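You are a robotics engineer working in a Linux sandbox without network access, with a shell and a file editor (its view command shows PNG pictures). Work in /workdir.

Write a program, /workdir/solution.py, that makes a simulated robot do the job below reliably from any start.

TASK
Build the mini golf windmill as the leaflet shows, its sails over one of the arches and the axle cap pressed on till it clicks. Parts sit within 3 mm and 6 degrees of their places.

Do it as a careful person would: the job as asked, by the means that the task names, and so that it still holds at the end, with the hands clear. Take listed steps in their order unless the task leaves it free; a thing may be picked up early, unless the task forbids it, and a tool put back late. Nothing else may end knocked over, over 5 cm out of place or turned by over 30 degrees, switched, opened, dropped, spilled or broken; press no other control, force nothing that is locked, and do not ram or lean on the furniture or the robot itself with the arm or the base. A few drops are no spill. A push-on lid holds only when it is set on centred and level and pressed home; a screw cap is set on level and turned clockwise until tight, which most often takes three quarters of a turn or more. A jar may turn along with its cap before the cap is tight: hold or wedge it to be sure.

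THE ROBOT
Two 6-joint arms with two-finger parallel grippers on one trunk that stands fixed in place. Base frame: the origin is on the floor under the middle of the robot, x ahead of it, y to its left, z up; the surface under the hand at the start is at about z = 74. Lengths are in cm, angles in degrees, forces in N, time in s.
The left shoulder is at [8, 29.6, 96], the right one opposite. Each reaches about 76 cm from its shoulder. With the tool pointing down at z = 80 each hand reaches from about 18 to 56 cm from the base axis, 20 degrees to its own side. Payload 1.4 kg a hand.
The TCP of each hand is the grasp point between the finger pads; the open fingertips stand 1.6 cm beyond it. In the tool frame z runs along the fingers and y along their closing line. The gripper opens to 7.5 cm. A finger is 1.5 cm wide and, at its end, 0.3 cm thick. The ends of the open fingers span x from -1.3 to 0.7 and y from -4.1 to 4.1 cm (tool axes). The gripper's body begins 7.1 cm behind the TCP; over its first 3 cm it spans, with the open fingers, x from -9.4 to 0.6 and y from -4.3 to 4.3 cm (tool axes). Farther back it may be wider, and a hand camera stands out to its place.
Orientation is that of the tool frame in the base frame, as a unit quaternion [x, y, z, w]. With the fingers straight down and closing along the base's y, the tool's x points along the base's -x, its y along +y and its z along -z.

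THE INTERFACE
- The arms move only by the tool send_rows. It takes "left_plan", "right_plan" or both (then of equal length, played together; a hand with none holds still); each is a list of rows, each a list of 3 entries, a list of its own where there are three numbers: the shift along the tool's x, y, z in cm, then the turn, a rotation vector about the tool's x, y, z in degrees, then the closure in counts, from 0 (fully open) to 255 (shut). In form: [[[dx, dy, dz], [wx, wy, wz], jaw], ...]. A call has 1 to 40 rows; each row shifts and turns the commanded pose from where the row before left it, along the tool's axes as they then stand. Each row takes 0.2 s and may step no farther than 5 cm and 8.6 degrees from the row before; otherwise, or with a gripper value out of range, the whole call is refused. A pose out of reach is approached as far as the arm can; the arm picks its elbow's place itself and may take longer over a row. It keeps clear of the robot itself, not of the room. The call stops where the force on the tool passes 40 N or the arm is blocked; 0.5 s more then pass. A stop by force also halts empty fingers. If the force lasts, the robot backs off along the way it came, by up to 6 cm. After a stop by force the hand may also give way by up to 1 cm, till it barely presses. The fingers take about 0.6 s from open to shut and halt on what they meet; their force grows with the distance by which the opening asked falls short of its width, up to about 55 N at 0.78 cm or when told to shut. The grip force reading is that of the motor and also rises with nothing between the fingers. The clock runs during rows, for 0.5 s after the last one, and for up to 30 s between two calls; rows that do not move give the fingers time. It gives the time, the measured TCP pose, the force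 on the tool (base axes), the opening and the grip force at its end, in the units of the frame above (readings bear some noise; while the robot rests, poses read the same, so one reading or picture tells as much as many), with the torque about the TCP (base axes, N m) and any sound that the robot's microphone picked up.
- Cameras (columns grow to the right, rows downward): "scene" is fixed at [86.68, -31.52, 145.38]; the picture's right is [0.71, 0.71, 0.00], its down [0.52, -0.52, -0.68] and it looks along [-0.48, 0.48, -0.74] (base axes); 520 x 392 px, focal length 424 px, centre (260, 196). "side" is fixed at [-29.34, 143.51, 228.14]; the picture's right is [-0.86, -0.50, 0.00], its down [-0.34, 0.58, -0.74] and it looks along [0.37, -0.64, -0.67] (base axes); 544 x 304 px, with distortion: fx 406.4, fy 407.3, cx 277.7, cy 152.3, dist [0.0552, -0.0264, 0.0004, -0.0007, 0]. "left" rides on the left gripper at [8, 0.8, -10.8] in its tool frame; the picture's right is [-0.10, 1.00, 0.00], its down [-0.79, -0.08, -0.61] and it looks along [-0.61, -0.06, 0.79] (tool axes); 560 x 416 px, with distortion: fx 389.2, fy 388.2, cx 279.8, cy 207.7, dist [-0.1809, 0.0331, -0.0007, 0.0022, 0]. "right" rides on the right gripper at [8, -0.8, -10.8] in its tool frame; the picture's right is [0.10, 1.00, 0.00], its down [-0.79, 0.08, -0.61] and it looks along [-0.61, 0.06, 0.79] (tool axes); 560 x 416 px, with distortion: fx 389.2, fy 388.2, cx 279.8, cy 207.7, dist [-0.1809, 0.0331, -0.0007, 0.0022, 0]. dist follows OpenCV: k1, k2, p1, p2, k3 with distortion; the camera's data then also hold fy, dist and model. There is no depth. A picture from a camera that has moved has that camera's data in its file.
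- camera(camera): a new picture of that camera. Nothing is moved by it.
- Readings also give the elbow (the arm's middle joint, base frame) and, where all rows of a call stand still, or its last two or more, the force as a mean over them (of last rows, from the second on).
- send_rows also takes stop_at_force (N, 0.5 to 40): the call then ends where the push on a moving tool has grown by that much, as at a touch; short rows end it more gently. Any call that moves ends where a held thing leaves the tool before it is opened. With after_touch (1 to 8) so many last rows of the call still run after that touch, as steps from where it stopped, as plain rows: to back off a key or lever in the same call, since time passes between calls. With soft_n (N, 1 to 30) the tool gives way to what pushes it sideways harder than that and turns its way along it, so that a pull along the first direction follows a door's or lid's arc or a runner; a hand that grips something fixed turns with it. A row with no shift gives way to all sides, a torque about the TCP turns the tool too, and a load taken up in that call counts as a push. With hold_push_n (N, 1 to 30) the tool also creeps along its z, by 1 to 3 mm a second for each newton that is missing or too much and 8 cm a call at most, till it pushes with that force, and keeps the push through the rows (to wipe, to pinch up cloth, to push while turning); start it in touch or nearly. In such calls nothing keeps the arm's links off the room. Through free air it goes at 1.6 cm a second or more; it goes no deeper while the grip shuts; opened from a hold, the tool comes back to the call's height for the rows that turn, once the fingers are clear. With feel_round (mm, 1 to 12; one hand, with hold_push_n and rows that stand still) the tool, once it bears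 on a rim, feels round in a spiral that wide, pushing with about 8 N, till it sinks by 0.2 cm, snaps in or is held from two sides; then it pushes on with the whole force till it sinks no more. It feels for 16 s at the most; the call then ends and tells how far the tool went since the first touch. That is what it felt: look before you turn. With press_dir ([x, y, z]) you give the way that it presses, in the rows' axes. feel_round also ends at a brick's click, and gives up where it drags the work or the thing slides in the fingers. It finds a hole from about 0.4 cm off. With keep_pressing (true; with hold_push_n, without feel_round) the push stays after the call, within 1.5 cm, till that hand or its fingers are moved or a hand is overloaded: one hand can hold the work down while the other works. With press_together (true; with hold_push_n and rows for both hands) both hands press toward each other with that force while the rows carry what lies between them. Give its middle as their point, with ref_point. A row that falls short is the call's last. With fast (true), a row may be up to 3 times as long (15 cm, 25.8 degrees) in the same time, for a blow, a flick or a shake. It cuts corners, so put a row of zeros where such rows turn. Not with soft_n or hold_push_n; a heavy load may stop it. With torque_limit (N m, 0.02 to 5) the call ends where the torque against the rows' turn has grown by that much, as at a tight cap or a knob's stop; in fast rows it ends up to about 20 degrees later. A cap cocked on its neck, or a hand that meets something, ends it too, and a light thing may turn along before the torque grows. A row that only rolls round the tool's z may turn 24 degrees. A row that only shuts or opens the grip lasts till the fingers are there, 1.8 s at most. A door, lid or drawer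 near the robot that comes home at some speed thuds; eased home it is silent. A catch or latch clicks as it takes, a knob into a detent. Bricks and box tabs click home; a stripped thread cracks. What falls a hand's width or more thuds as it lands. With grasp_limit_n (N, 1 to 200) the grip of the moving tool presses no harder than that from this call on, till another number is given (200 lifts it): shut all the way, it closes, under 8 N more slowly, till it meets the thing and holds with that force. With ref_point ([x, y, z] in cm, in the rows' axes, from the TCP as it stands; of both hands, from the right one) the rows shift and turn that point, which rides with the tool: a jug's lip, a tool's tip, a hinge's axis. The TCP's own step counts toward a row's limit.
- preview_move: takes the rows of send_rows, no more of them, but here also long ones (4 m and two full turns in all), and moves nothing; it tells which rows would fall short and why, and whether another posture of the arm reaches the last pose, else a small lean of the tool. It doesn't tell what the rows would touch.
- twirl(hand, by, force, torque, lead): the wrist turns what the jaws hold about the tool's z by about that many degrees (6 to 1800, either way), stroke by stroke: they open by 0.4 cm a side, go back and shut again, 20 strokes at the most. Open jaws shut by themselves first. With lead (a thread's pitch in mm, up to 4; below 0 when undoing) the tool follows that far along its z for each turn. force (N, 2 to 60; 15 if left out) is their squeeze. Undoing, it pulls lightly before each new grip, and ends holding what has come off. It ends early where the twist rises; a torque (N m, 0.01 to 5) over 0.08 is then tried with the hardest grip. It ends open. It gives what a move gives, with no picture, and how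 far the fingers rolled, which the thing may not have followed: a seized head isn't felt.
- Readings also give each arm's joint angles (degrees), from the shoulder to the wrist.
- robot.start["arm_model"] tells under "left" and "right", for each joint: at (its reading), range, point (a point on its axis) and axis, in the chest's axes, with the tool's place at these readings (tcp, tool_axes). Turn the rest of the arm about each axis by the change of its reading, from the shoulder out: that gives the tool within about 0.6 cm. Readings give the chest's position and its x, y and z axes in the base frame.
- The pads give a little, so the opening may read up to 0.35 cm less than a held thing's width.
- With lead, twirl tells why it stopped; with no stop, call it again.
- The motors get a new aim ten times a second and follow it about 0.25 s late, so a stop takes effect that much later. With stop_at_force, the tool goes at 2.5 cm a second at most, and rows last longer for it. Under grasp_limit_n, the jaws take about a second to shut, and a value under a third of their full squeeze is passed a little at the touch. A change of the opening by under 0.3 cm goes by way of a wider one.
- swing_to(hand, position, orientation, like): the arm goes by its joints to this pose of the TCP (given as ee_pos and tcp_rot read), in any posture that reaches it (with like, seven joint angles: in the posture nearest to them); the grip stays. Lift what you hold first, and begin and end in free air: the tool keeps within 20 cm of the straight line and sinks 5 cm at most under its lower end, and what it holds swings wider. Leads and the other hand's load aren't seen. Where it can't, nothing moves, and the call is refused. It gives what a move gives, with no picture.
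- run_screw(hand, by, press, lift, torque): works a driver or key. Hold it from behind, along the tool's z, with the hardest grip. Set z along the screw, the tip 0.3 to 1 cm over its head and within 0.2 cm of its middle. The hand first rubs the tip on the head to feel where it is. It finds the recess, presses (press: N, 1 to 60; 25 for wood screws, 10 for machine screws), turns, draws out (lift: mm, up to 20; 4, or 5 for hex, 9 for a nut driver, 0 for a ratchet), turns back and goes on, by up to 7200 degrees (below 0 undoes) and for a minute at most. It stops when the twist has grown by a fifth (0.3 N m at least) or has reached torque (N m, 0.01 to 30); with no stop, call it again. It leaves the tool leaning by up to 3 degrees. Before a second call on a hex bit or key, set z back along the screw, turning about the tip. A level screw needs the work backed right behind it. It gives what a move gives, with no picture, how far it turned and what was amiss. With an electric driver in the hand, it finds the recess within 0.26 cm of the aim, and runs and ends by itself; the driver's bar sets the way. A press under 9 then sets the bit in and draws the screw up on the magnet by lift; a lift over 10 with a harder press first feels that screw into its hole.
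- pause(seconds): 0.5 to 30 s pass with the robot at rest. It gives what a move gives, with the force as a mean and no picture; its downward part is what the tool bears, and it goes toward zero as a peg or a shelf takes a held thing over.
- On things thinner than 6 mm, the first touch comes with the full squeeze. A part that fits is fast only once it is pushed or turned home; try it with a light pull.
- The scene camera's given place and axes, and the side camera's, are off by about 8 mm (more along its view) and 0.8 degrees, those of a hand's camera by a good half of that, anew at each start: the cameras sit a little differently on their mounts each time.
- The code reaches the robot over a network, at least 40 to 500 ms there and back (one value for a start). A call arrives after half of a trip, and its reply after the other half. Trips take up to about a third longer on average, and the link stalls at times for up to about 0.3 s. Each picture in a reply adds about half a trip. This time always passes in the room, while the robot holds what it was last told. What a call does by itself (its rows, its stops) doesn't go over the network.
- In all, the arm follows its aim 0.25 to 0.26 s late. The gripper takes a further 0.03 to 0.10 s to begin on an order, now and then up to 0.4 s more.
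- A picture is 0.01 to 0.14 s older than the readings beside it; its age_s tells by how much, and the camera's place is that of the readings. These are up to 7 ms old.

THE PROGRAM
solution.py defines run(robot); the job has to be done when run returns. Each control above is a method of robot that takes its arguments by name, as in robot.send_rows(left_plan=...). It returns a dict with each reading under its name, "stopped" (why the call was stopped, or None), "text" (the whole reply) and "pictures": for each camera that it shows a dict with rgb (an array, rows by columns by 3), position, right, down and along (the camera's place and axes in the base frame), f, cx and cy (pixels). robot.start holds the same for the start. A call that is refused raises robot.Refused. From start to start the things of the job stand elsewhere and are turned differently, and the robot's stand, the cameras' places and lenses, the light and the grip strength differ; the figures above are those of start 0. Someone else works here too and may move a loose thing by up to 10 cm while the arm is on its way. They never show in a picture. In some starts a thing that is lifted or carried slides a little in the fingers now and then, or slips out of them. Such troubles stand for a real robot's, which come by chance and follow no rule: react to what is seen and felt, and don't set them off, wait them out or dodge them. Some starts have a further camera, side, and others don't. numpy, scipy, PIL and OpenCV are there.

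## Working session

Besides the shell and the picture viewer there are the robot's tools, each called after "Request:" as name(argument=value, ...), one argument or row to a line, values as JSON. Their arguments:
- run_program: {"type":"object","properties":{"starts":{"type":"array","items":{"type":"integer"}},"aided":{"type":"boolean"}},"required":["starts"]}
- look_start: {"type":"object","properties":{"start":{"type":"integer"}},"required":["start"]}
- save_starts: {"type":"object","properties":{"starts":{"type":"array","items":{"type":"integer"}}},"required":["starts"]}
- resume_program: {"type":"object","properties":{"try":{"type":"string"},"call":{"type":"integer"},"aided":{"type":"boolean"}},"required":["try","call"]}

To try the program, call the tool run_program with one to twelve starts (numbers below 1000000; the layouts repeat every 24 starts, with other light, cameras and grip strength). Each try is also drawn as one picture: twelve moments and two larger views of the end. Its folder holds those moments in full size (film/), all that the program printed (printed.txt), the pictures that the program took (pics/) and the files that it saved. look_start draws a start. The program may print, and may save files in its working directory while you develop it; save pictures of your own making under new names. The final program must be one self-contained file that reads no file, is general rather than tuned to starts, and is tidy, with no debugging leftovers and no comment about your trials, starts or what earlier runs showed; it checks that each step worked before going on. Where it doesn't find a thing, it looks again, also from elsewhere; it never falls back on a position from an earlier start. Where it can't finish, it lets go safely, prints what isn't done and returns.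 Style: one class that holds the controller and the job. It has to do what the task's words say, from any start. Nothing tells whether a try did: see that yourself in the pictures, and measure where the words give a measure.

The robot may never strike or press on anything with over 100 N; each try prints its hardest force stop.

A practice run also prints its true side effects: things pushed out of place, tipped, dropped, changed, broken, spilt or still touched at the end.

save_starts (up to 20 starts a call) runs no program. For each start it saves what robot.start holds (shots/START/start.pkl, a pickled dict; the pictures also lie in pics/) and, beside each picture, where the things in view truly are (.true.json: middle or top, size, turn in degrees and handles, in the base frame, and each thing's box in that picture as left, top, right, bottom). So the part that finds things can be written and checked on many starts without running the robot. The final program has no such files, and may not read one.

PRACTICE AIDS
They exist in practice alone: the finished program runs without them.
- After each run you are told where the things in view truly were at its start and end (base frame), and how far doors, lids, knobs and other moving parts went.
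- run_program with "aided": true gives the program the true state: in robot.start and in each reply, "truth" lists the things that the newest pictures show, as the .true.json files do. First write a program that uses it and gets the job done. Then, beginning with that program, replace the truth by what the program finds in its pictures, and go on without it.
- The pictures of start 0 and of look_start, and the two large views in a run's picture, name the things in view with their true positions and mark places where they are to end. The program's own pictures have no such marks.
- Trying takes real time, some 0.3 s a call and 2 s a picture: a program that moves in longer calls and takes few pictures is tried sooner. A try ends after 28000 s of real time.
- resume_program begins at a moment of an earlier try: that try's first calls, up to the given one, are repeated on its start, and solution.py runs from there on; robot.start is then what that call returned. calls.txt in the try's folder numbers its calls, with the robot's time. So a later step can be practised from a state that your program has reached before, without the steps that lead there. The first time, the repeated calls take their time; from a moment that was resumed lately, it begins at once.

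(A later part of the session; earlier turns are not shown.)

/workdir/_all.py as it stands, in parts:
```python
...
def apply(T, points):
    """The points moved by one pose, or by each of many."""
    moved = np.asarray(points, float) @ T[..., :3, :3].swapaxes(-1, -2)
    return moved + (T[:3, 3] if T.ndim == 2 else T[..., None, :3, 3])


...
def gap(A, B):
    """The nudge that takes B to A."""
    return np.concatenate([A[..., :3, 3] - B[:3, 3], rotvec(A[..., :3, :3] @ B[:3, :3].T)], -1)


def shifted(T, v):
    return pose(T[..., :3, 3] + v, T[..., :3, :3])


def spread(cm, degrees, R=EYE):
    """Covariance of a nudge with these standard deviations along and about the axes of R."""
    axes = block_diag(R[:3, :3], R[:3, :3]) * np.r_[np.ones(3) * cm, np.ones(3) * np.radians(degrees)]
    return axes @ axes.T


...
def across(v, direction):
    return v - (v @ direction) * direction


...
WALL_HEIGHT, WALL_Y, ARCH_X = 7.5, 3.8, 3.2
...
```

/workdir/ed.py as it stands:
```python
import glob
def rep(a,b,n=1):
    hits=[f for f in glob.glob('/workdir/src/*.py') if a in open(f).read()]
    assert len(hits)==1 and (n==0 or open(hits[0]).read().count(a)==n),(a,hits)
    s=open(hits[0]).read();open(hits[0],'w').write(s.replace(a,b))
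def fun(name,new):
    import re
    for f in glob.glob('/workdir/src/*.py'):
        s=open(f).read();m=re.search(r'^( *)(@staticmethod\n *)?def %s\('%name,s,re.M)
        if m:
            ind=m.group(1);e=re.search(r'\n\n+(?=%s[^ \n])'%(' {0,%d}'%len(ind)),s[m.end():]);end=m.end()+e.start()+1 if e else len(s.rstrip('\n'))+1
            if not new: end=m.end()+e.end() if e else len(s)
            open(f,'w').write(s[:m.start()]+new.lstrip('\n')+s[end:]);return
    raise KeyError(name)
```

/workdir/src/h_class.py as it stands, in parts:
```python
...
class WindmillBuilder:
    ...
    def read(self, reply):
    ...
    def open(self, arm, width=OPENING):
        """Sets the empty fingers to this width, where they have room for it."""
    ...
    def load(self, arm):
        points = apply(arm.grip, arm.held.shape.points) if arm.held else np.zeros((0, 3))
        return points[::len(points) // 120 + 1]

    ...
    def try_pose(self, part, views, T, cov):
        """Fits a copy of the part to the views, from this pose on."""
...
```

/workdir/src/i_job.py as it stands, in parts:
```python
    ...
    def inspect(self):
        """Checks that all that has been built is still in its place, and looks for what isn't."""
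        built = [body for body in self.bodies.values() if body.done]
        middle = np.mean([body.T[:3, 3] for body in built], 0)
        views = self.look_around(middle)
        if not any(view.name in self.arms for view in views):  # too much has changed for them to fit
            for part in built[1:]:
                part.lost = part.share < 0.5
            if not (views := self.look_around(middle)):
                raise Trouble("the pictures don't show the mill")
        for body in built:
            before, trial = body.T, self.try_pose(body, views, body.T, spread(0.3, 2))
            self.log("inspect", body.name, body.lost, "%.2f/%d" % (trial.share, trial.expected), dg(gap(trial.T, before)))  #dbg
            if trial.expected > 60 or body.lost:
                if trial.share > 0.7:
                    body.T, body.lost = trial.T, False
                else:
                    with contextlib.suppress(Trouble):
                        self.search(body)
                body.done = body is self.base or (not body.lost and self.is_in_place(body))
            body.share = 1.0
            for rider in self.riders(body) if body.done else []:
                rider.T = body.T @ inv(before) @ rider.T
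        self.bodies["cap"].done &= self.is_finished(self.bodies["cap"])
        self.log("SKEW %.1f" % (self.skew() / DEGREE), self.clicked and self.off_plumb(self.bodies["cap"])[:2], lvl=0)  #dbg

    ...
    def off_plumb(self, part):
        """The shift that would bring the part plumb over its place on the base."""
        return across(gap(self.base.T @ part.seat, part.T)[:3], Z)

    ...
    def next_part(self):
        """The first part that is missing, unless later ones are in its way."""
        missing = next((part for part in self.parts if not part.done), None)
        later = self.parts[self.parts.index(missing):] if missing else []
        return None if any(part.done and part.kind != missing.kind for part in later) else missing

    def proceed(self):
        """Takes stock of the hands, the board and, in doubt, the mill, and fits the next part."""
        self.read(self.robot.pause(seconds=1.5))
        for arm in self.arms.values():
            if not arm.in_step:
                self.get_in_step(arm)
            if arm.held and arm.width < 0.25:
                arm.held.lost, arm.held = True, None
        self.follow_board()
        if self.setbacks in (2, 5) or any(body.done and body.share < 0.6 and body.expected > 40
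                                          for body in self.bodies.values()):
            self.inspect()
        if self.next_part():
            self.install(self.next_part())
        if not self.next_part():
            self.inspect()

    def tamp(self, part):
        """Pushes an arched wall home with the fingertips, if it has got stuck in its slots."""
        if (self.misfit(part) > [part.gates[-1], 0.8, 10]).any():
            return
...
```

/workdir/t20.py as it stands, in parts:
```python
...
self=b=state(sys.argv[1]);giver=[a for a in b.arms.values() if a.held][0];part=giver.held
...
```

```bash
cd /workdir && cat src/h_class.py
```

```text
# ---------------------------------------------------------------- the job

Trouble = RuntimeError


class WindmillBuilder:
    """Controls both arms and carries out the leaflet's steps."""

    def __init__(self, robot):
        self.robot = robot
        self.rng = np.random.default_rng(0)
        self.arms = {name: make_arm(robot.start, name) for name in ("left", "right")}
        self.fixed = {name: None for name in robot.start["pictures"] if name not in self.arms}
        self.casts, self.clicked, self.setbacks = {}, False, 0
        self.leeway = 0.22  # how far off plumb the cap may end; it grows with each effort to centre it
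        self.bodies = {body.name: body for body in make_kit()}
        self.stand, self.board, self.base, *self.parts = self.bodies.values()
        self.read(robot.start)

    # ------------------------------------------------------------ moving

    def other(self, arm):
        return self.arms["left" if arm.name == "right" else "right"]

    def read(self, reply):
        self.reply = reply
        for sound in re.findall(r"snap|click|pop", reply.get("heard") or ""):
            self.clicked = sound != "pop" and self.bodies["sail cross"].done
        for arm in self.arms.values():
            R = Rotation.from_quat(reply[arm.name + "_tcp_rot"]).as_matrix()
            set_motors(arm, solve(arm, inv(arm.chest) @ pose(reply[arm.name + "_ee_pos"], R)))
            arm.width, arm.force = reply[arm.name + "_width"], np.array(reply[arm.name + "_wrist_force"])

    @staticmethod
    def rows(arm, commands):
        """Rows of tool steps for these commands, rounded as the robot rounds them, and their sum."""
        aim, rows = arm.aim, []
        for T in frames(arm, commands)[:, 6]:
            step = inv(aim) @ T
            shift, spin = step[:3, 3].round(2), np.degrees(rotvec(step)).round(2)
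            rows.append([shift.tolist(), spin.tolist(), arm.jaw])
            aim = aim @ pose(shift, rot(np.radians(spin)))
        return rows, aim

    def send(self, *plans, **options):
        """Sends each arm, in pairs of arm and commands, through its commands for the motors."""
        for start in range(0, len(plans[1]), 40):
            for arm, commands in zip(plans[::2], plans[1::2]):
                low, high = arm.limits + [[DEGREE], [-DEGREE]]
                low[2] = max(low[2], 18 * DEGREE)  # the elbow stays bent
                chunk = np.clip(commands[start:start + 40], low, high)
                options[arm.name + "_plan"], aim = self.rows(arm, chunk)
                for change in np.diff([arm.command, *chunk], axis=0):
                    arm.lead = np.clip(arm.lead + change, -FRICTION, FRICTION)
                arm.in_step, arm.aim, arm.command = False, aim, chunk[-1]
            self.read(self.robot.send_rows(**options))
            self.log("send", arm.name, len(chunk), "lag", (arm.command - arm.motors) / DEGREE, "F", arm.force, "w", arm.width, self.reply["stopped"], lvl=2)  #dbg
            hindrance = re.search("out of reach|leant on something", self.reply["text"])
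            if self.reply["stopped"] or hindrance:
                raise Trouble(f"a move was hindered: {self.reply['stopped'] or hindrance[0]}")
            for arm in plans[::2]:
                arm.in_step = True

    def follow(self, arm, commands):
        """Sends commands that nothing should resist, and checks that the arm has got there."""
        self.send(arm, commands)
        miss = gap(arm.aim, frames(arm, arm.motors)[6])
        if norm(miss[:3]) > 1.5 or norm(miss[3:]) > 4 * DEGREE:
            self.get_in_step(arm)
            arm.way_out = Z
            raise Trouble(f"the {arm.name} arm fell short")

    def get_in_step(self, arm):
        """Gives the arm a command in absolute terms, from which later rows are counted."""
        arm.command, arm.aim = arm.motors, frames(arm, arm.motors)[6]
        T = arm.chest @ arm.aim
        self.read(self.robot.swing_to(hand=arm.name, position=T[:3, 3].tolist(),
                                      orientation=Rotation.from_matrix(T[:3, :3]).as_quat().tolist()))
        arm.in_step = True

    def glide(self, arm, goal, speed=4.0):
        """Moves the tool along a straight line, at so many cm a second."""
        d = gap(goal, arm.tool)
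        count = int(max(norm(d[:3]) / (0.2 * speed), norm(d[3:]) / (3 * DEGREE))) + 1
        path = joints_for(arm, nudge(arm.tool, np.linspace(0, d, count + 1)[1:]))
        if not np.isfinite(path).all():
            raise Trouble("the straight way is out of reach")
        lag = np.clip(arm.command - arm.motors + take_up(arm, path[-1] - arm.q), -DEGREE, DEGREE)
        self.follow(arm, motors_for(arm, path)[0] + lag)

    def creep(self, arm, goal, point, way, step=0.3, within=np.inf, steer=0.6):
        """Moves a point of the tool to its goal in short steps along `way`, and steers it onto its
        line with the three large joints, which stick least. It ends `within` so much of that line.
        False if the way was barred."""
        goal, arm.way_out = goal @ pose(point), -way
        for count in range(40):
            miss = gap(goal, arm.tool @ pose(point))
            ahead, aside = miss[:3] @ way, across(miss[:3], way)
            J = jacobian(arm, point)
            lag = J @ (arm.command - arm.motors)
            self.log("  creep", dg(miss), "lag", dg(lag), arm.force, lvl=2)  #dbg
            if lag[:3] @ way > 1.1 or (lag[:3] @ way > 0.4 and -arm.force @ way > 7):
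                return False
            if ahead < 0.07 and norm(aside) < within:
                break
            within += 0.005 * (ahead < 0.07)
            stride = ahead if within > 1 else 0.6 * ahead
            stride = np.clip(stride, -0.1 * (ahead < -0.1), max(step, 0.25 * ahead))
            spin = limited(lag[3:] + 0.4 * miss[3:], 1.5 * DEGREE) - lag[3:]
            spin *= ahead > 0.5 and norm(miss[3:]) > 0.4 * DEGREE
            pull, more = across(lag[:3], way), limited(steer * aside, 0.15 + 0.1 * ahead)
            sideways = limited(pull + more, DEGREE * norm(J[:3, 1])) - pull
            spin += limited(J[3:, :3] @ np.linalg.solve(J[:3, :3], sideways), 2.5 * DEGREE * norm(sideways))
            change = np.linalg.solve(J, np.r_[way * stride + sideways, spin])
            if count == 0:
                change += take_up(arm, np.linalg.solve(J, np.r_[way * ahead, 0, 0, 0]))
            self.send(arm, np.linspace(arm.command, arm.command + change, 2 + int(stride / 0.5))[1:])
        return True

    def grip(self, arm, width, **options):
        arm.jaw = int(np.clip(255 * (1 - width / OPENING), 0, 255))
        self.send(arm, np.array([arm.command] * 2), **options)

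    def open(self, arm, width=OPENING):
        """Sets the empty fingers to this width, where they have room for it."""
        self.back_off(arm)
        widths = np.linspace(arm.width, min(width, OPENING), 9)[1:]
        if abs(arm.width - widths[-1]) > 0.15:
            if any(self.room(arm, arm.q[None], each) < 0.7 for each in widths):
                self.withdraw(arm)
            self.grip(arm, width)

    # ------------------------------------------------------------ planning moves

    def surroundings(self):
        """The table, the leaflet's easel and the robot's stand."""
        return [box((-99, 99), (-99, 99), (-50, 0)),
                box((0, 30), (-25, 25), (-20, 32)) @ inv(pose(17 * X, turn(Y, 28.8))),
                hulls_of(self.stand)[0]]

    def obstacles(self, *without):
        """The surroundings and every thing whose place is known."""
        without += tuple(arm.held for arm in self.arms.values())
        return self.surroundings() + [h for body in self.bodies.values()
                                      if body.T is not None and body not in without for h in hulls_of(body)]

    @staticmethod
    def clutter():
        """The table beyond the board's ends, where other things may lie."""
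        heap = np.array([[x, y, z] for x in (-15, 35) for y, z in ((29, 0), (29, 2), (35, 8), (70, 8))])
        return [hull(heap), hull(heap * [1, -1, 1])]

    def load(self, arm):
        points = apply(arm.grip, arm.held.shape.points) if arm.held else np.zeros((0, 3))
        return points[::len(points) // 120 + 1]

    def room(self, arm, q, width):
        """The spare room round the arm in each of these postures."""
        other = self.other(arm)
        hulls = self.obstacles() + arm_hulls(other, other.q, other.width)
        return clearance(arm, q, width, hulls, self.load(arm))[0]

    def route(self, arm, goal, margin, direct):
        """Postures between which the arm can go to the goal in straight lines of its joints, with
        this margin on its way, and in a single line only if `direct`. None if there are none."""
        other = self.other(arm)
        hulls = self.obstacles() + self.clutter() + arm_hulls(other, other.q, other.width)

        def room(q):
            return clearance(arm, q, arm.width, hulls, self.load(arm))[0]

        nodes = ends = np.array([arm.q, goal])
        room_at_ends = room(ends)

        @functools.cache
        def clear(i, k):
            line = np.linspace(nodes[i], nodes[k], int(norm(nodes[k] - nodes[i]) / (2 * DEGREE)) + 3)
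            need = (room_at_ends - 0.1 + 5 * norm(line[:, None] - ends, axis=2)).min(1).clip(None, margin)
            return all((room(line[some]) > need[some]).all() for some in (slice(1, None, 5), slice(None)))

        if direct and clear(0, 1):
            return ends
        middles = tool_at(arm, arm.q + self.rng.uniform(-0.3, 1.3, (300, 1)).clip(0, 1) * (goal - arm.q))
        sizes = self.rng.uniform(0.3, 1.1, (300, 1))
        vias = joints_for(arm, shifted(middles, sizes * self.rng.normal([-3, 0, 9], [7, 8, 6], (300, 3))))
        vias = vias + sizes ** 3 * self.rng.normal(0, [0, 0, 0, 0.3, 0.3, 0.3], vias.shape)
        vias = vias[strain(arm, vias) < 0.7 + strain(arm, ends).clip(None, 1).max()]
        nodes = np.vstack([ends, vias[room(vias) > margin + 0.4][:100]])
        lengths = norm((nodes[:, None] - nodes) * [2, 2, 2, 1, 1, 0.5], axis=2) + 0.3
        lengths[:2, :2] = np.inf
        for _ in range(400):
            before, path = dijkstra(lengths, indices=0, return_predecessors=True)[1], [1]
            while path[0] > 0:
                path.insert(0, before[path[0]])
            if path[0] < 0:
                break
            blocked = next((edge for edge in zip(path, path[1:]) if not clear(*sorted(edge))), None)
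            if not blocked:
                return nodes[path]
            lengths[blocked] = lengths[blocked[::-1]] = np.inf
        return None

    @staticmethod
    def paced(arm, stops):
        """Commands for the motors that lead through these postures, slowing down at each."""
        path = []
        for a, b in zip(stops, stops[1:]):
            poses = tool_at(arm, np.linspace(a, b, 11))
            steps = inv(poses[:-1]) @ poses[1:]
            count = 3 + int(10 * max(norm(steps[:, :3, 3], axis=1).max() / 3.2,
                                     norm(rotvec(steps), axis=1).max() / (6 * DEGREE)))
            pace = np.minimum(3, 1 + np.minimum(np.arange(count), np.arange(count)[::-1])).cumsum()
            path += list(a + np.outer(pace / pace[-1], b - a))
        return motors_for(arm, np.array(path))[0]

    def is_allowed(self, arm, commands):
        """Asks the robot whether the arm can follow these commands."""
        sketch = self.rows(arm, commands[::-(len(commands) // 40 + 1)][::-1])[0]
        preview = self.robot.preview_move(**{arm.name + "_plan": sketch})["text"]
        if "every row is in reach" not in preview: self.log("PREVIEW", preview[:400])  #dbg
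        return "every row is in reach" in preview

    def travel(self, arm, goal):
        """Goes to a posture through free air. An idle other arm makes way if need be."""
        if not np.isfinite(goal).all():
            raise Trouble(f"the {arm.name} arm's goal is out of reach")
        self.back_off(arm)
        direct = True
        for margin in (1.8, 1.8, 1.8, 1.2, 1.2, 1.2, 0.7, 0.7):
            stops = self.route(arm, goal, margin, direct)
            direct &= stops is None
            if stops is not None and self.is_allowed(arm, commands := self.paced(arm, stops)):
                self.log("travel", arm.name, margin, len(stops) - 1, len(commands), goal / DEGREE, tool_at(arm, goal)[:3, 3])  #dbg
                return self.follow(arm, commands)
            if not self.other(arm).held and goal is not arm.home:
                self.withdraw(self.other(arm))
        arm.in_step = False
        raise Trouble(f"the {arm.name} arm has no free way")

    def viewpoint(self, arm, target, prefer, distances=(26, 33), avoid=()):
        """A posture from which the hand's camera sees the target. `prefer` gives a cost for each
        direction from the target to the camera."""
        grid = np.meshgrid(np.arange(0, 360, 20), [10, 22, 35, 50, 65, 80], np.arange(-120, 121, 30), distances)
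        azimuth, elevation, roll, away = (g.ravel() + self.rng.uniform(-2, 2, g.size) for g in grid)
        sight = turn(Z, azimuth) @ turn(Y, 90 + elevation) @ turn(Z, roll)
        R, back = sight @ turn(Y, 28), -sight[:, :, 2]
        q = joints_for(arm, pose(target + back * away[:, None] - R @ arm.mount[:3, 3], R))
        cost = strain(arm, q) + prefer(back) + 0.015 * away + 0.08 * np.nan_to_num(norm(q - arm.q, axis=1))
        best = np.argsort(cost)[:min(600, np.isfinite(cost).sum())]
        if len(best):
            other = self.other(arm)
            hulls = self.obstacles() + arm_hulls(other, other.q, other.width) + list(avoid)
            room = clearance(arm, q[best], arm.width, hulls + self.clutter(), self.load(arm))[0]
            for i in best[room > 3]:
                if not screened(target + back[[i]] * 7, target + back[i] * away[i], hulls)[0]:
                    return q[i]
        raise Trouble(f"the {arm.name} hand has no place to look from")

    # ------------------------------------------------------------ looking

    def known(self):
        return [body for body in self.bodies.values() if not body.lost]

    def holder(self, part):
        return next((arm for arm in self.arms.values() if arm.held is part), None)

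    def riders(self, body):
        """The fitted parts that move along with the body."""
        return [rider for part in self.parts if part.done and part.on == body.name
                for rider in [part] + self.riders(part)]

    def picture(self, name):
        view = make_view(name, self.robot.camera(camera=name)["pictures"][name], self.casts.get(name, 0))
        arm = self.arms.get(name)
        if arm:
            view.T, terms = arm.tool @ arm.mount, camera_terms(arm)
            view.cov = terms @ arm.cov @ terms.T + spread(0.025, 0.09)
        elif self.fixed[name]:
            view.T, view.cov = self.fixed[name].T, self.fixed[name].cov + spread(0.03, 0.02)
        robot = [h for each in self.arms.values() for h in arm_hulls(each, each.q, each.width, loaded=False)]
< truncated lines 281-296 >
...          view.tones -= self.casts[view.name]

    def calibrate(self, arm, view):
        """Finds how the camera sits on its mount from the outline of the open fingers."""
        own = Record(**{**vars(view), "T": arm.mount, "cov": arm.cov[30:, 30:] + spread(0.04, 0.1),
                        "screens": []})
        before = own.cov
        fingers = Record(name="fingers", shape=finger_shape(arm.side, arm.width), T=pose(),
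                         cov=spread(0.002, 0.01))
        fit([own], [fingers], seek=[own])
        self.log("mount", arm.name, round(own.share, 2), dg(gap(own.T, arm.told_mount)))  #dbg
        if own.share > 0.85:
            learn(arm, np.eye(36)[30:], before, gap(own.T, arm.mount), own.cov)
        return own.share > 0.85

    def look(self, *names, seek=(), again=False):
        """Takes pictures and fits the cameras, the mill and the held part to them. The things in
        `seek` are fitted too, and may be as far off as their covariances say. If a hand's picture
        fits badly, it checks whether the sails have spun or the board has moved, and looks again."""
        self.read(self.robot.pause(seconds=0.5))
        views, bodies = [self.picture(name) for name in names], self.known()
        self.board.cov = spread(0.002, 0.005)
        moving = [body for body in bodies if body.done or body in seek or self.holder(body)]
        for body in moving:
            body.riders = self.riders(body)
            body.cov = body.cov + spread(*PLAY.get(body.kind, (0.03, 0.3)), body.T)
        for thing in views + bodies:
            thing.prior = thing.T, thing.cov
        ties = [(part, body) for body in bodies for part in bodies
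                if part.done and part.on == body.name and body is not self.base]
        fit(views, bodies, seek=views + list(seek), ties=ties)
        for view in views: self.log("look", view.name, "%.2f of %d" % (view.share, view.expected), dg(gap(view.T, view.prior[0])), view=view)  #dbg
        self.log("   ", " ".join("%s %.2f/%d" % (b.name[:2] + b.kind[:4], b.share, b.expected) for b in bodies if b.expected > 3))  #dbg
        doubted = [view for view in views if view.name in self.arms and view.share < 0.8 and view.expected > 20]
        sails = self.bodies["sail cross"]
        spun = sails in moving and not self.holder(sails) and sails.share < 0.7 and sails.expected > 60
        if doubted and not again:
            for thing in views + bodies:
                thing.T, thing.cov = thing.prior
            if not (spun and self.recognise(sails, views, sails.T @ spins(48)[:12])):
                for view in doubted:
                    loosen(self.arms[view.name])
                self.follow_board()
            return self.look(*names, seek=seek, again=True)
        for body in bodies:
            if body not in moving or (body.share < 0.5 and body.expected > 5):
                body.T, body.cov = body.prior[0], AT_REST
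                if body.done and (support := self.bodies.get(body.on)) in bodies:
                    body.T = support.T @ inv(support.prior[0]) @ body.T
        views = [view for view in views if view.share > 0.55 and view.expected > 20]
        for view in views:
            self.adopt(view)
        for arm in self.arms.values():
            if arm.held:
                arm.grip = inv(arm.tool) @ arm.held.T
        if spun and views:
            self.recognise(sails, views, sails.T @ spins(48)[:12])
        return views

    def adopt(self, view):
        """Takes over what a fitted view tells about its camera."""
        if view.name not in self.casts:
            self.balance(view)
        if view.name in self.fixed:
            self.fixed[view.name] = view
        else:
            arm, (T, cov) = self.arms[view.name], view.prior
            held, arm.held = arm.held, None
            learn(arm, camera_terms(arm), cov, gap(view.T, T), view.cov)
            arm.held = held

    def look_at(self, arm, target, direction=Z, distances=(33, 40)):
        self.open(arm)
        self.travel(arm, self.viewpoint(arm, target, lambda back: 3 * (1 - back @ unit(direction)), distances))
        return self.look(arm.name)

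    def ground(self, xy):
        """The height of the table, or of the board, rack, base or deck over it, at each place."""
        height = np.zeros(len(xy))
        for body in self.known():
            local = apply(inv(body.T), np.c_[xy, height])[:, :2]
            for solid in body.shape.solids[:{"board": None, "base": 1, "deck": 1}.get(body.kind, 0)]:
                inside = ((local > solid.outline.min(0)) & (local < solid.outline.max(0))).all(1)
                height[inside] = body.T[2, 3] + solid.high
        return height

    def try_pose(self, part, views, T, cov):
        """Fits a copy of the part to the views, from this pose on."""
        trial, others = make_body("trial", part.kind, T), [body for body in self.known() if body is not part]
        for _ in range(2):
            trial.cov = cov
            fit([Record(**vars(view)) for view in views], [trial], others, seek=[trial])
        in_the_open = distance(apply(trial.T, [part.shape.middle]), self.surroundings())[0] > -0.8
        trial.share *= in_the_open and trial.expected > min(11 * part.shape.radius, 60)
        return trial

    def recognise(self, part, views, hints):
        """Searches the views for the part near each of these poses. True if it is found."""
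        tried = [self.try_pose(part, views, T, spread([0.3, 0.3, 0.6], 3, T)) for T in hints]
        self.log("hints", part.name, *["| %s %.2f/%d" % (t.T[:3, 3].round(1), t.share, t.expected) for t in tried])  #dbg
        best = max(tried, key=lambda trial: trial.share, default=None)
        found = best is not None and best.share > 0.75
        if found:
            part.T, part.cov, part.share, part.lost = best.T, best.cov, best.share, False
        return found

    def guesses(self, part, views, turns, xy, margin):
        """The poses of the part, resting on the ground in these turns and with its middle over these
        places, that the views resemble most, each after its score."""
        others, shape, guesses = self.known(), part.shape, []
        for view in views:
            view.clear = clearings(view, others)
        for R in turns:
            points = (shape.points - shape.middle) @ R.T
            height = -points[:, 2].min()
            feet = points[points[:, 2] < 0.1 - height, :2]
            feet = (feet[np.r_[feet.argmin(0), feet.argmax(0)]] + feet.mean(0)) / 2
            spots = np.c_[xy, np.max([self.ground(xy + foot) for foot in feet], 0) + height]
            spots = spots[distance(spots, self.obstacles(part)) > 0.5 * min(height, 1)]
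            total, weight = np.zeros(len(spots)), np.full(len(spots), 0.15)
            for view in views:
                here = sees(view, spots + 0.5 * height * Z, others)
                sharpness = np.minimum(1, view.focal[0] / norm(spots[here] - view.T[:3, 3], axis=1) / 10)
                total[here] += sharpness * resemblance(view, shape, R, spots[here] - R @ shape.middle, margin)
                weight[here] += sharpness
            scores = total / weight
            guesses += [(scores[i], pose(spots[i] - R @ shape.middle, R)) for i in np.argsort(-scores)[:60]]
        return sorted(guesses, key=lambda guess: -guess[0])

    def sweep(self, part, views, turns, middle, half, margin, tries):
        """Searches an area for the part in these turns, and fits so many of the best guesses."""
        xy = np.stack(np.meshgrid(*(m + np.arange(-h, h, 1.5 * margin) for m, h in zip(middle, half))), -1)
        centre, size, tried = pose(part.shape.middle), part.shape.radius, []
        for score, T in self.guesses(part, views, turns, xy.reshape(-1, 2), margin):
            if all(norm(gap(T @ centre, trial.T @ centre)[:3]) > 1.5 for trial in tried):
                tried.append(self.try_pose(part, views, T, spread([margin, margin, 0.5 * margin + 0.1], 7)))
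                tried[-1].score = score
                if len(tried) == tries or (tried[-1].share > 0.9 and tried[-1].expected > 20 * size):
                    break
        self.log("detect", part.name, *["| %s %.2f %.2f/%d" % (t.T[:3, 3].round(1), t.score, t.share, t.expected) for t in tried])  #dbg
        best = max(tried, key=lambda trial: trial.share + trial.score, default=None)
        if best and best.share > 0.5 and best.score > 0.2:
            if best.share < 0.88:  # it may lean on something
                tilts = np.c_[np.zeros((6, 3)), turn(Z, np.arange(6) * 60) @ X * min(0.45, 1.3 / size)]
                leaning = shifted(nudge(best.T @ centre, tilts), 0.3 * Z) @ inv(centre)
                tried = [self.try_pose(part, views, T, spread(margin, 7)) for T in leaning]
                best = max(tried + [best], key=lambda trial: trial.share)
                self.log("leaning", *["| %s %.2f/%d" % (t.T[:3, 3].round(1), t.share, t.expected) for t in tried])  #dbg
            if best.share > 0.8:
                part.T, part.cov, part.lost = best.T, best.cov, False

    def detect(self, part, views, hints=(), middle=(0, 0), half=(24, 38)):
        """Searches the views for a lost part: at the hinted poses, then in each way that it can lie."""
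        if not views:
            raise Trouble("the pictures don't show the work place")
        self.recognise(part, views, hints)
        margin = np.clip(0.12 * part.shape.radius, 0.22, 0.55)
        for rest in part.rests:
            if part.lost:
                period = PERIOD.get(part.kind, 1) if abs(rest[2, 2]) > 0.9 else 360 / (1 + part.round)
                angles = np.arange(-period / 2, period / 2, np.degrees(2 * margin / part.shape.radius))
                self.sweep(part, views, turn(Z, angles) @ rest, middle, half, margin, 5)

    def find_board(self):
        """Lays the world frame on the board as a fixed camera sees it."""
        xy = np.array(list(itertools.product(np.arange(24, 62, 1.3), np.arange(-26, 26, 1.3))))
        spots, turns = np.c_[xy, np.full(len(xy), TABLE)], turn(Z, np.arange(-16, 17, 4))
        views, trials = [self.picture(name) for name in self.fixed], []
        for view in views:
            scores = np.array([resemblance(view, SHAPES["board with base"], R, spots, 1.0) for R in turns])
            best = np.unravel_index(scores.argmax(), scores.shape)
            trial = make_body("board", "board with base", pose(spots[best[1]], turns[best[0]]))
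            for _ in range(2):
                trial.cov = spread(1.2, [0.8, 0.8, 2.5])
                racked = [make_body(p.name, p.kind, trial.T @ p.T) for p in self.parts if p.T is not None]
                fit([Record(**{**vars(view), "cov": spread(0.01, 0.01)})], [trial], racked, seek=[trial])
            self.log("board", view.name, trial.T[:3, 3], rotvec(trial.T) / DEGREE, "%.2f %.2f/%d" % (scores.max(), trial.share, trial.expected))  #dbg
            trials.append(trial)
        best = max(trials, key=lambda trial: (trial.share - 0.5) * trial.expected)
        if best.share < 0.6 or best.expected < 40:
            return False
        for view in views:
            view.cov, self.fixed[view.name] = spread(1.3, 0.8), view
        self.stand.T, self.stand.cov = pose(), spread([1.5, 1.5, 0.1], [0.05, 0.05, 0.8])
        self.move_world(best.T, TABLE)
        return True

    def off_board(self):
        """The robot's stand and the parts that lie on the table."""
        return [self.stand] + [part for part in self.parts
                               if part.T is not None and (abs(part.T[:2, 3]) > BOARD_HALF).any()]

    def move_world(self, board, level=0.0):
        """Moves the world frame under this pose of the board. What lies on the board goes along."""
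        world = inv(pose([*board[:2, 3], level], rot(Z * rotvec(board))))
        for thing in [*self.fixed.values(), *self.off_board()]:
            thing.T = world @ thing.T
        for arm in self.arms.values():
            arm.base = world @ arm.base
            set_motors(arm, arm.motors)

    def follow_board(self):
        """Checks with the fixed cameras whether the board has been shifted, and allows for that."""
        views = [self.picture(name) for name in self.fixed]
        aboard = [body for body in self.known() if body not in self.off_board() and not self.holder(body)]
        for view in views:
            swing = np.r_[np.cross(Z, view.T[:3, 3]), Z] * 2 * DEGREE
            cov = view.cov + spread([1.2, 1.2, 0], 0) + np.outer(swing, swing)
            for _ in range(2):
                view.cov = cov
                fit([view], [make_body(body.name, body.kind, body.T) for body in aboard], seek=[view])
        for view in views: self.log("BOARD", view.name, dg(gap(self.fixed[view.name].T @ inv(view.T), pose()))[[0, 1, 5]], "%.2f/%d" % (view.share, view.expected))  #dbg
        best = max(views, key=lambda view: (view.share - 0.5) * view.expected)
        board = self.fixed[best.name].T @ inv(best.T)
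        shift = norm(board[:2, 3]) + BOARD_HALF[1] * abs(rotvec(board)[2])
        if best.share > 0.75 and best.expected > 100 and shift > 0.5:
            self.log("BOARD MOVED", shift, lvl=0)  #dbg
            self.move_world(board)
            for arm in self.arms.values():
                arm.cov[24:30, 24:30] += spread([0.15, 0.15, 0], [0, 0, 0.2])

    def scan(self, lean=0.0):
        """Views of the whole work place from all cameras, the hands leaning by chance so much."""
        empty = [arm for arm in self.arms.values() if not arm.held]
        for arm in empty:
            self.withdraw(arm)
        views = self.look(*self.fixed, seek=[self.stand])
        for arm in empty:
            for target, direction in (([2, 10, 0], [-0.3, 0.1, 1]), ([-11, 4, 0], [0.1, 0.3, 1]),
                                      ([-8, 25, 0], [0, -0.1, 1]), ([9, 24, 0], [-0.6, 0.2, 1])):
                mirror, seen = np.array([1, arm.side, 1]), []
                direction = direction * mirror + self.rng.normal(0, [lean, lean, 0])
                with contextlib.suppress(Trouble):
                    seen = self.look_at(arm, target * mirror, direction)
                if seen and arm.calibrations < 3:
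                    arm.calibrations += self.calibrate(arm, seen[0])
                views += seen
            self.withdraw(arm)
        return views

    def survey(self):
        """Finds the board, calibrates both hands on it and finds the loose parts."""
        if not self.find_board():
            raise Trouble("the work board was not found")
        views = self.scan()
        for name in ("sail cross", "deck", "tube", "cap", "spacer"):
            self.detect(self.bodies[name], views)

    @staticmethod
    def is_withdrawn(arm):
        return norm(arm.q - arm.home) < 8 * DEGREE

    def withdraw(self, arm):
        """Takes the hand up and to its own side."""
        if not self.is_withdrawn(arm):
            self.travel(arm, arm.home)
```

```bash
cd /workdir && cat t60.py; echo ------; cat m5.py; echo -----; cat build.py; echo ----; cat t8.py
```

```text
exec(open('dev.py').read())
T={216:(.05,.2),218:(-.05,.1),219:(-.05,0),220:(.05,.1),222:(.25,.2),223:(-.05,.2),224:(.15,0),227:(.05,-.1),228:(.05,0),229:(.05,.1),230:(.05,0),239:(.15,.1)}
for s,t in T.items():
    d='runs/054_start%d'%s;L=open(d+'/log.txt').read();R=pickle.load(open(d+'/rec.pkl','rb'));seat=[p for p in make_kit() if p.name=='cap'][0].seat
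    n=int(re.findall(r'\d +(\d+) +\d+ sits cap',L)[-1]);b=state('054_start%d/state_cap_done.pkl'%s)
    f=lambda B:np.r_[apply(inv(B['base']),B['cap'][:3,3])[:2],apply(inv(B['base']),B['head'][:3,3])[:2]].round(2)
    print(s,t,'hand',f([v for v in R[1] if v[0]<n-2][-1][5]),'sits',f([v for v in R[1] if v[0]<=n][-1][5]),'end',f(R[1][-1][5]),re.findall(r'centre cap (\[.*?\])',L)[-2:])
------
def main(b):
    if RESUME: WindmillBuilder.survey = lambda self: None
    if STOP: b.parts = b.parts[:STOP]
    b.build()
    print("t", b.reply["t"], "cpu %.0f" % (_tm.process_time() - _L.t0))
STOP = 0
-----
import sys,glob
src=''.join(open(f).read() for f in sorted(glob.glob('/workdir/src/*.py')))
if sys.argv[1]=='final': src=''.join(l for l in src.splitlines(True) if not l.rstrip().endswith('#dbg'))
else:
    src+=open('dbg.py').read()+open(sys.argv[1]).read()
    if len(sys.argv)>2: src+='\nRESUME=%r\n'%('/workdir/'+sys.argv[2])
    if len(sys.argv)>3: src+='STOP=%s\n'%sys.argv[3]
compile(src,'solution.py','exec');open('solution.py','w').write(src)
----
exec(open('dev.py').read())
R=loadrun(sys.argv[1]);ims=[]
for c in sys.argv[2:]:
    c=c.split(':');calls=[v[0] for v in R[1]];k=int(c[0]);k=calls[k] if k<0 else k
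    v,B=getview(R,k)
    if len(c)>1:
        p=[b for b in B if b.name.startswith(c[1])][0];im=zoom(v,B if len(c)<4 else [make_body('x','cap',pose([0,0,-99]))],p.T[:3,3],float(c[2]) if len(c)>2 else 5,420)
    else: im=draw(v,B,1.2)
    cv2.putText(im,'%d %s'%(k,v.name),(3,14),0,.5,(0,255,255),1);ims.append(im)
grid(ims,min(len(ims),2 if max(i.shape[1] for i in ims)>500 else 3),'v/a.png')
```

```bash
cd /workdir && cat > t61.py <<'E'
exec(open('dev.py').read())
import glob
for d in sorted(glob.glob('runs/054_*')+glob.glob('runs/056_*')):
    try:
        L=open(d+'/log.txt').read();R=pickle.load(open(d+'/rec.pkl','rb'))
    except Exception as e: print(d,e);continue
    out=[]
    for k in ('RESULT tube','centre head','sits head','RESULT spacer','RESULT cap'):
        n=int(re.findall(r'\d +(\d+) +\d+ '+k,L)[0]) if re.findall(r'\d +(\d+) +\d+ '+k,L) else int(re.findall(r'(\d+) +\d+ '+k,L)[0])
        B=[v for v in R[1] if v[0]<=n][-1][5]
        out.append('%.2f %.2f %.2f'%(B['deck'][2,3],B['tube'][2,3],B['head'][2,3] if B['head'][2,3]>15 else 0))
    print(d[-7:],' | '.join(out),re.findall(r'inspect tube \w+ (\S+) \[\s*\S+\s+\S+\s+(\S+)',L)[-1], re.findall(r'sits head \S+ \[\s*(\S+)',L)[0])
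E
python3 t61.py; grep -n "PLAY" -A3 src/*.py | head -20; grep -n '"tube"\|"head"' src/d_kit.py src/g_parts.py
```

```text
tart216 9.97 15.06 0.00 | 9.94 15.01 19.54 | 9.94 15.02 19.53 | 9.92 15.00 19.50 | 9.83 14.81 19.53 ('0.00/38', '-0.3') 0.01
tart218 9.98 15.07 0.00 | 9.95 15.01 19.55 | 9.96 15.01 19.54 | 9.91 14.99 19.50 | 9.99 15.01 19.53 ('0.00/32', '-0.02') 0.02
tart219 9.94 15.05 0.00 | 9.95 15.02 19.57 | 9.95 15.02 19.52 | 9.88 15.00 19.50 | 9.91 14.97 19.50 ('1.00/70', '-0.01') 0.01
tart220 9.98 15.09 0.00 | 9.95 15.02 19.60 | 9.96 15.02 19.56 | 9.85 15.05 19.57 | 9.91 15.02 19.53 ('0.00/33', '-0.04') 0.04
tart222 9.97 15.05 0.00 | 9.98 15.00 19.51 | 9.98 15.00 19.50 | 9.86 15.00 19.48 | 9.84 14.99 19.51 ('0.00/28', '-0.') -0.01
tart223 9.97 15.08 0.00 | 9.96 15.04 19.58 | 9.95 15.05 19.55 | 9.93 15.07 19.58 | 9.96 15.03 19.54 ('0.00/46', '0.01') 0.
tart224 9.96 15.06 0.00 | 9.95 15.04 19.58 | 9.95 15.05 19.54 | 9.85 14.95 19.47 | 9.87 15.01 19.54 ('0.99/71', '0.01') -0.01
tart227 9.94 15.05 0.00 | 9.98 15.03 19.50 | 9.99 15.03 19.52 | 9.87 14.99 19.52 | 9.88 14.98 19.48 ('0.99/60', '0.') -0.01
tart228 9.98 15.07 0.00 | 10.02 15.01 19.54 | 10.04 15.01 19.50 | 9.90 15.00 19.50 | 9.96 15.06 19.57 ('1.00/71', '-0.02') -0.
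tart229 9.97 15.06 0.00 | 9.97 14.96 19.66 | 9.98 14.91 19.56 | 9.88 15.00 19.52 | 9.84 15.03 19.55 ('0.99/67', '-0.01') 0.16
tart230 9.96 15.05 0.00 | 9.96 15.03 19.58 | 9.95 15.04 19.54 | 9.89 14.96 19.48 | 9.83 14.76 19.51 ('0.88/56', '-0.57') 0.
tart239 9.98 15.07 0.00 | 9.94 14.99 19.54 | 9.95 14.99 19.52 | 9.81 14.98 19.48 | 9.90 15.01 19.47 ('0.00/29', '-0.02') 0.03
src/g_parts.py:8:PLAY = {"base": ([0.03, 0.03, 0.003], [0.02, 0.02, 0.3]), "tube": (0.03, [0.3, 0.3, 0]),
src/g_parts.py-9-        "head": (0.03, [0.3, 0.3, 0.8]), "sails": (0.05, [0.8, 0.8, 1.5])}
src/g_parts.py-10-# How many degrees an upright thing turns till it looks the same.
src/g_parts.py-11-PERIOD = {"base": 180, "plain wall": 180, "arched wall": 180, "deck": 180, "head": 360, "sails": 90}
--
src/h_class.py:321:            body.cov = body.cov + spread(*PLAY.get(body.kind, (0.03, 0.3)), body.T)
src/h_class.py-322-        for thing in views + bodies:
src/h_class.py-323-            thing.prior = thing.T, thing.cov
src/h_class.py-324-        ties = [(part, body) for body in bodies for part in bodies
src/d_kit.py:59:        "tube": make_shape([ring(2.25, 1.93, -4.5, 4.5, "grey", "any")]),
src/d_kit.py:60:        "head": make_shape([prism(gable, AXLE_ROOT, 2.5, "x", "red"),
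src/g_parts.py:3:SQUEEZE = {"plain wall": 30, "arched wall": 30, "deck": 30, "tube": 8, "head": 12, "spacer": 12,
src/g_parts.py:8:PLAY = {"base": ([0.03, 0.03, 0.003], [0.02, 0.02, 0.3]), "tube": (0.03, [0.3, 0.3, 0]),
src/g_parts.py:9:        "head": (0.03, [0.3, 0.3, 0.8]), "sails": (0.05, [0.8, 0.8, 1.5])}
src/g_parts.py:11:PERIOD = {"base": 180, "plain wall": 180, "arched wall": 180, "deck": 180, "head": 360, "sails": 90}
src/g_parts.py:122:        make_part("tube", "tube", tube, either_end, [EYE, on_side], "deck",
src/g_parts.py:124:        make_part("head", "head", head, spins(1), head_rests, "tube",
src/g_parts.py:126:        make_part("spacer", "spacer", spacer, either_end, [EYE, on_side], "head",
src/g_parts.py:128:        make_part("sail cross", "sails", sails, spins(4), [EYE, upside_down], "head",
src/g_parts.py:130:        make_part("cap", "cap", cap, spins(24), [EYE, on_side], "head",Traceback (most recent call last):
  File "/workdir/t61.py", line 11, in <module>
    out.append('%.2f %.2f %.2f'%(B['deck'][2,3],B['tube'][2,3],B['head'][2,3] if B['head'][2,3]>15 else 0))
                                                ~^^^^^^^^
KeyError: 'tube'
```

```bash
cd /workdir && grep -n "^def fit" -A95 src/f_see.py
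```

```text
185:def fit(views, bodies, others=(), seek=(), ties=()):
186-    """Moves the views and the bodies within their covariances until the bodies' edges lie on those
187-    in the pictures, and narrows the covariances. The things in `seek` may be many pixels off, and
188-    `ties` are pairs of a part and the body on whose plug or axle it sits.
189-    Notes on each thing how much of its edges was to be `expected` and what `share` was found."""
190-    things = views + bodies
191-    priors = [thing.T for thing in things]
192-    for thing in seek:
193-        if thing in views:
194-            lock(thing, [thing], [b for b in bodies if b not in seek], bodies + list(others))
195-        else:
196-            lock(thing, views, [thing] + thing.riders, bodies + list(others))
197-    info = block_diag(*[inv(thing.cov) for thing in things])
198-    for widths in ((3.0, 2.0, 2.0), (1.5, 1.2, 1.2)):
199-        edges = joined([find_edges(view, bodies, others, 4) for view in views])
200-        own = np.c_[edges.view[:, None] == range(len(views)), edges.body[:, None] == range(len(bodies))]
201-        J = np.hstack([edge_terms(edges, thing.T) * own[:, [i]] * (-1 if i < len(views) else 1)
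202-                       for i, thing in enumerate(things)])
203-        group = np.unique(edges.edge * len(views) + edges.view, return_inverse=True)[1]
204-        pull = info @ np.concatenate([gap(prior, thing.T) for prior, thing in zip(priors, things)])
205-        d, stiffness = np.zeros(len(pull)), info
206-        for terms, miss in (tie_terms(things, *tie) for tie in ties):
207-            stiffness, pull = stiffness + terms.T @ terms, pull + miss @ terms
208-        for width in widths:
209-            aim, suits = match(edges.offset, edges.strength, J @ d, width)
210-            # The points of one edge share their error, so a long edge counts less than its length.
211-            w = suits * edges.weight
212-            w = w / (0.4 ** 2 + 0.25 ** 2 * np.bincount(group, w)[group])
213-            cov = inv(stiffness + (J.T * w) @ J)
214-            d = cov @ (pull + (w * aim) @ J)
215-        for thing, step in zip(things, d.reshape(-1, 6)):
216-            thing.T = nudge(thing.T, step)
217-    found = edges.weight * (match(edges.offset, edges.strength, J @ d, 1.5)[1] > 0.15)
218-    for i, thing in enumerate(things):
219-        thing.cov = cov[6 * i:6 * i + 6, 6 * i:6 * i + 6]
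220-        thing.expected = edges.weight @ own[:, i]
221-        thing.share = found @ own[:, i] / (thing.expected + 1e-6)
222-
223-
224-def clearings(view, bodies):
225-    """For each pixel, how far it is from the nearest edge of these bodies."""
226-    blank = np.ones(view.size[::-1], np.uint8)
227-    blank[tuple(find_edges(view, bodies, (), 1).pixels.round().astype(int).T[::-1])] = 0
228-    return np.dstack([cv2.distanceTransform(blank, cv2.DIST_L2, 3)] * 3)
229-
230-
231-def resemblance(view, shape, R, spots, margin):
232-    """How much the picture looks like the shape, turned by R, at each of the spots: 0 to 1. Edges
233-    that belong to known things count less."""
234-    scores = np.zeros(len(spots))
235-    tiles = np.floor(spots[:, :2] / 16) @ [1, 100]
236-    for tile in np.unique(tiles):
237-        here = np.flatnonzero(tiles == tile)
238-        T = pose(spots[here].mean(0), R)
239-        points, _, sideways, colours, lengths, _ = outline_of(shape, T, view.T[:3, 3])
240-        local, eye = apply(inv(T), points), apply(inv(T), view.T[:3, 3])
241-        weight = lengths * norm(sideways, axis=1)
242-        for solid in shape.solids:
243-            weight = weight * ~hides(solid, local, eye)
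244-        count = int(np.clip(weight.sum() / 4, 32, 120))
245-        i = np.searchsorted(weight.cumsum(), (np.arange(count) + 0.5) / count * weight.sum())
246-        pairs = (points[i] - T[:3, 3])[:, None] + unit(sideways[i])[:, None] * [[-margin], [margin]]
247-        pixels = project(view, spots[here, None, None] + pairs)
248-        tones = sample(view.tones, pixels)
249-        contrast = (tones[:, :, 0] - tones[:, :, 1]) ** 2 @ [3, 3, 1]
250-        alike = (likeness(tones, colours[i]) * shows(view, pixels)).prod(2)
251-        if view.clear is not None:
252-            half = norm(pixels[:, :, 0] - pixels[:, :, 1], axis=2) / 2 + 0.1
253-            alike *= np.clip(sample(view.clear, pixels.mean(2))[..., 0] / half, 0.3, 1)
254-        scores[here] = (alike * contrast / (contrast + 0.05)).mean(1)
255-    return scores
256-
257-
```

```bash
cd /workdir && sed -n 100,135p src/g_parts.py && cat > e1.py <<'E'
from ed import *
fun('seat_of','''    def planned(self, body):
        """The body's pose on the base as the leaflet has it."""
        return body.T if body is self.base else self.planned(self.bodies[body.on]) @ body.seat

    def seat_of(self, part):
        """Where the part is to end. What goes onto the plain walls follows their top edges. The head's
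        height is the planned one, since it hides the tube's rim."""
        seat = self.bodies[part.on].T @ part.seat
        if part.kind in ("arched wall", "deck"):
            base, first, second = (apply(body.T, WALL_HEIGHT * Z) for body in [self.base] + self.parts[:2])
            return shifted(seat, (first + second) / 2 - base)
        return shifted(seat, Z * gap(self.planned(part), seat)[2]) if part.kind == "head" else seat
''')
rep('return across(gap(self.base.T @ part.seat, part.T)[:3], Z)','return across(gap(self.planned(part), part.T)[:3], Z)')
rep('''        built = [body for body in self.bodies.values() if body.done]
        middle''','''        built = [self.base] + [part for i, part in enumerate(self.parts) if any(p.done for p in self.parts[i:])]
        middle''')
rep('self.try_pose(body, views, body.T, spread(0.3, 2))','self.try_pose(body, views, body.T, spread([0.3, 0.3, 0.1], 2))')
rep('''        if not self.next_part():
            self.inspect()

''','''        if not self.next_part():
            self.inspect()
        if not self.next_part() and not all(part.done for part in self.parts):  # look again before giving up
            self.inspect()

''')
E
python3 e1.py; git diff --stat 2>/dev/null; diff <(cat old/src_1940/*.py) <(cat src/*.py); grep -n "def tie_terms" -A16 src/f_see.py; grep -n "^def lock" -A32 src/f_see.py
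```

```text
    spacer += pinches([0, 0, 0.6], Y, 2.4, [60, 70, 80, 90], 1.5)
    sails += pinches([6.8, 0.8, 0.3], Y, 3.05, steep, 2, floor=-1, down=Z)
    cap += pinches([0, 0, 1.05], Y, 2.8, [50, 60, 70, 80, 90], 1.5)
    cap += pinches([0, 0, 0], Y, 2.8, [0, 15, 30], 2, floor=-0.9, down=Z)

    def on_axle(x):
        return pose([AXLE_ROOT - x, 0, AXLE_Z], turn(Y, -90))

    return [
        make_body("stand", "stand"),
        make_body("board", "board", pose()),
        make_body("base", "base", pose(BASE_ON_BOARD), rests=[EYE], round=False, origin=None, done=True),
        make_part("first plain wall", "plain wall", plain, spins(2), plain_rests, "base",
                  pose(-Y * WALL_Y), [1.1], -1.1, rack=(8, 17, 2.2)),
        make_part("second plain wall", "plain wall", plain, spins(2), plain_rests, "base",
                  pose(Y * WALL_Y), [1.1], -1.1, rack=(8, 23, 2.2)),
        make_part("first arched wall", "arched wall", arched, spins(2), arched_rests, "base",
                  pose(X * ARCH_X), [7.5, 3.75], 0, rack=(-4.5, 20, 1)),
        make_part("second arched wall", "arched wall", arched, spins(2), arched_rests, "base",
                  pose(-X * ARCH_X), [7.5, 3.75], 0, rack=(-10.5, 20, 1)),
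        make_part("deck", "deck", deck, spins(2), [EYE], "base",
                  pose(Z * WALL_HEIGHT), [1.2], 0),
        make_part("tube", "tube", tube, either_end, [EYE, on_side], "deck",
                  pose(Z * 5.1), [2.2], -4.5),
        make_part("head", "head", head, spins(1), head_rests, "tube",
                  pose(Z * 4.5), [2.0], -2.0, rack=(-7.5, 1.5, 3.1)),
        make_part("spacer", "spacer", spacer, either_end, [EYE, on_side], "head",
                  on_axle(0.8), [4.6], -0.8),
        make_part("sail cross", "sails", sails, spins(4), [EYE, upside_down], "head",
                  on_axle(1.6), [3.0], 0),
        make_part("cap", "cap", cap, spins(24), [EYE, on_side], "head",
                  on_axle(3.6), [1.0], 0),
    ]


1602c1602
<         built = [body for body in self.bodies.values() if body.done]
---
>         built = [self.base] + [part for i, part in enumerate(self.parts) if any(p.done for p in self.parts[i:])]
1611c1611
<             before, trial = body.T, self.try_pose(body, views, body.T, spread(0.3, 2))
---
>             before, trial = body.T, self.try_pose(body, views, body.T, spread([0.3, 0.3, 0.1], 2))
1641a1642,1645
>     def planned(self, body):
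>         """The body's pose on the base as the leaflet has it."""
>         return body.T if body is self.base else self.planned(self.bodies[body.on]) @ body.seat
> 
1643c1647,1648
<         """Where the part is to end. What goes onto the plain walls follows their top edges."""
---
>         """Where the part is to end. What goes onto the plain walls follows their top edges. The head's
>         height is the planned one, since it hides the tube's rim."""
1648c1653
<         return seat
---
>         return shifted(seat, Z * gap(self.planned(part), seat)[2]) if part.kind == "head" else seat
1960c1965
<         return across(gap(self.base.T @ part.seat, part.T)[:3], Z)
---
>         return across(gap(self.planned(part), part.T)[:3], Z)
2171a2177,2178
>             self.inspect()
>         if not self.next_part() and not all(part.done for part in self.parts):  # look again before giving up
173:def tie_terms(things, part, support):
174-    """How a fitted part's distance from the axis of its seat follows the things' nudges, and that
175-    distance, both in units of its play. A part that is far off is hardly drawn back."""
176-    seat, points = support.T @ part.seat, apply(part.T, np.outer([0, 0, 1, 1], part.tip))
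177-    sides = seat[:3, [0, 1, 0, 1]].T
178-    miss = np.sum(sides * (seat[:3, 3] - points), 1)
179-    J = np.hstack([np.c_[sides, np.cross(points - thing.T[:3, 3], sides)]
180-                   * ((thing is part) - (thing is support)) for thing in things])
181-    play = np.hypot(0.05, norm(miss))
182-    return J / play, miss / play
183-
184-
185-def fit(views, bodies, others=(), seek=(), ties=()):
186-    """Moves the views and the bodies within their covariances until the bodies' edges lie on those
187-    in the pictures, and narrows the covariances. The things in `seek` may be many pixels off, and
188-    `ties` are pairs of a part and the body on whose plug or axle it sits.
189-    Notes on each thing how much of its edges was to be `expected` and what `share` was found."""
153:def lock(thing, views, bodies, others):
154-    """Moves a view, or a body with its riders, within its covariance to where the edges roughly agree."""
155-    prior, sign = thing.T, -1 if thing in views else 1
156-    edges = joined([find_edges(view, bodies, others, 1) for view in views])
157-    if edges.weight.sum() < 4:
158-        return
159-    J = edge_terms(edges, thing.T)
160-    doubt = np.sqrt(((J @ thing.cov) * J).sum(1))
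161-    doubts = [np.percentile(np.r_[0, doubt[edges.view == i]], 80) for i in range(len(views))]
162-    for factor, limit in ((2.5, 60), (0.7, 16)):
163-        if factor * max(doubts) > 3:
164-            edges = joined([find_edges(view, bodies, others, np.clip(factor * doubt, 3, limit))
165-                            for view, doubt in zip(views, doubts)])
166-            if edges.weight.sum() >= 4:
167-                J = sign * edge_terms(edges, thing.T)
168-                move = nudge(thing.T, best_nudge(J, edges, gap(prior, thing.T), thing.cov)) @ inv(thing.T)
169-                for moved in bodies if sign > 0 else views:
170-                    moved.T = move @ moved.T
171-
172-
173-def tie_terms(things, part, support):
174-    """How a fitted part's distance from the axis of its seat follows the things' nudges, and that
175-    distance, both in units of its play. A part that is far off is hardly drawn back."""
176-    seat, points = support.T @ part.seat, apply(part.T, np.outer([0, 0, 1, 1], part.tip))
177-    sides = seat[:3, [0, 1, 0, 1]].T
178-    miss = np.sum(sides * (seat[:3, 3] - points), 1)
179-    J = np.hstack([np.c_[sides, np.cross(points - thing.T[:3, 3], sides)]
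180-                   * ((thing is part) - (thing is support)) for thing in things])
181-    play = np.hypot(0.05, norm(miss))
182-    return J / play, miss / play
183-
184-
185-def fit(views, bodies, others=(), seek=(), ties=()):
```

```bash
cd /workdir && grep -n "WALL_HEIGHT *[,=]" src/d_kit.py | head -3; sed -n 1,22p src/d_kit.py
```

```text
6:WALL_HEIGHT, WALL_Y, ARCH_X = 7.5, 3.8, 3.2
# ---------------------------------------------------------------- the kit

TABLE = 74.0  # in the robot's base frame
BOARD_HALF, BOARD_TOP = np.array([15.0, 27.0]), 0.6
BASE_ON_BOARD = np.array([6.5, 0.0, 2.4])  # the middle of the base's top
WALL_HEIGHT, WALL_Y, ARCH_X = 7.5, 3.8, 3.2
AXLE_Z, AXLE_ROOT, AXLE_TIP = 2.0, -2.5, -7.1  # in the head's frame
CAP_HEIGHT = 1.3
CAP_OVER = pose(CAP_HEIGHT * Z, turn(X, 180))  # swaps the cap's ends


def block(x, y, half_x, half_y, top):
    outline = mirrored([[half_x - 0.25, -half_y], [half_x, 0.25 - half_y], [half_x, half_y - 0.25],
                        [half_x - 0.25, half_y]])
    return prism(outline + [x, y], BOARD_TOP, top, "z", "wood", smooth=True)


def ring(radius, bore, low, high, colour, inside="hole"):
    marks = [(circle(0, 0, bore, 16 if bore < 1 else 28), inside, end) for end in (-1, 1)]
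    return prism(circle(0, 0, radius), low, high, "z", colour, marks=marks, smooth=True)
```

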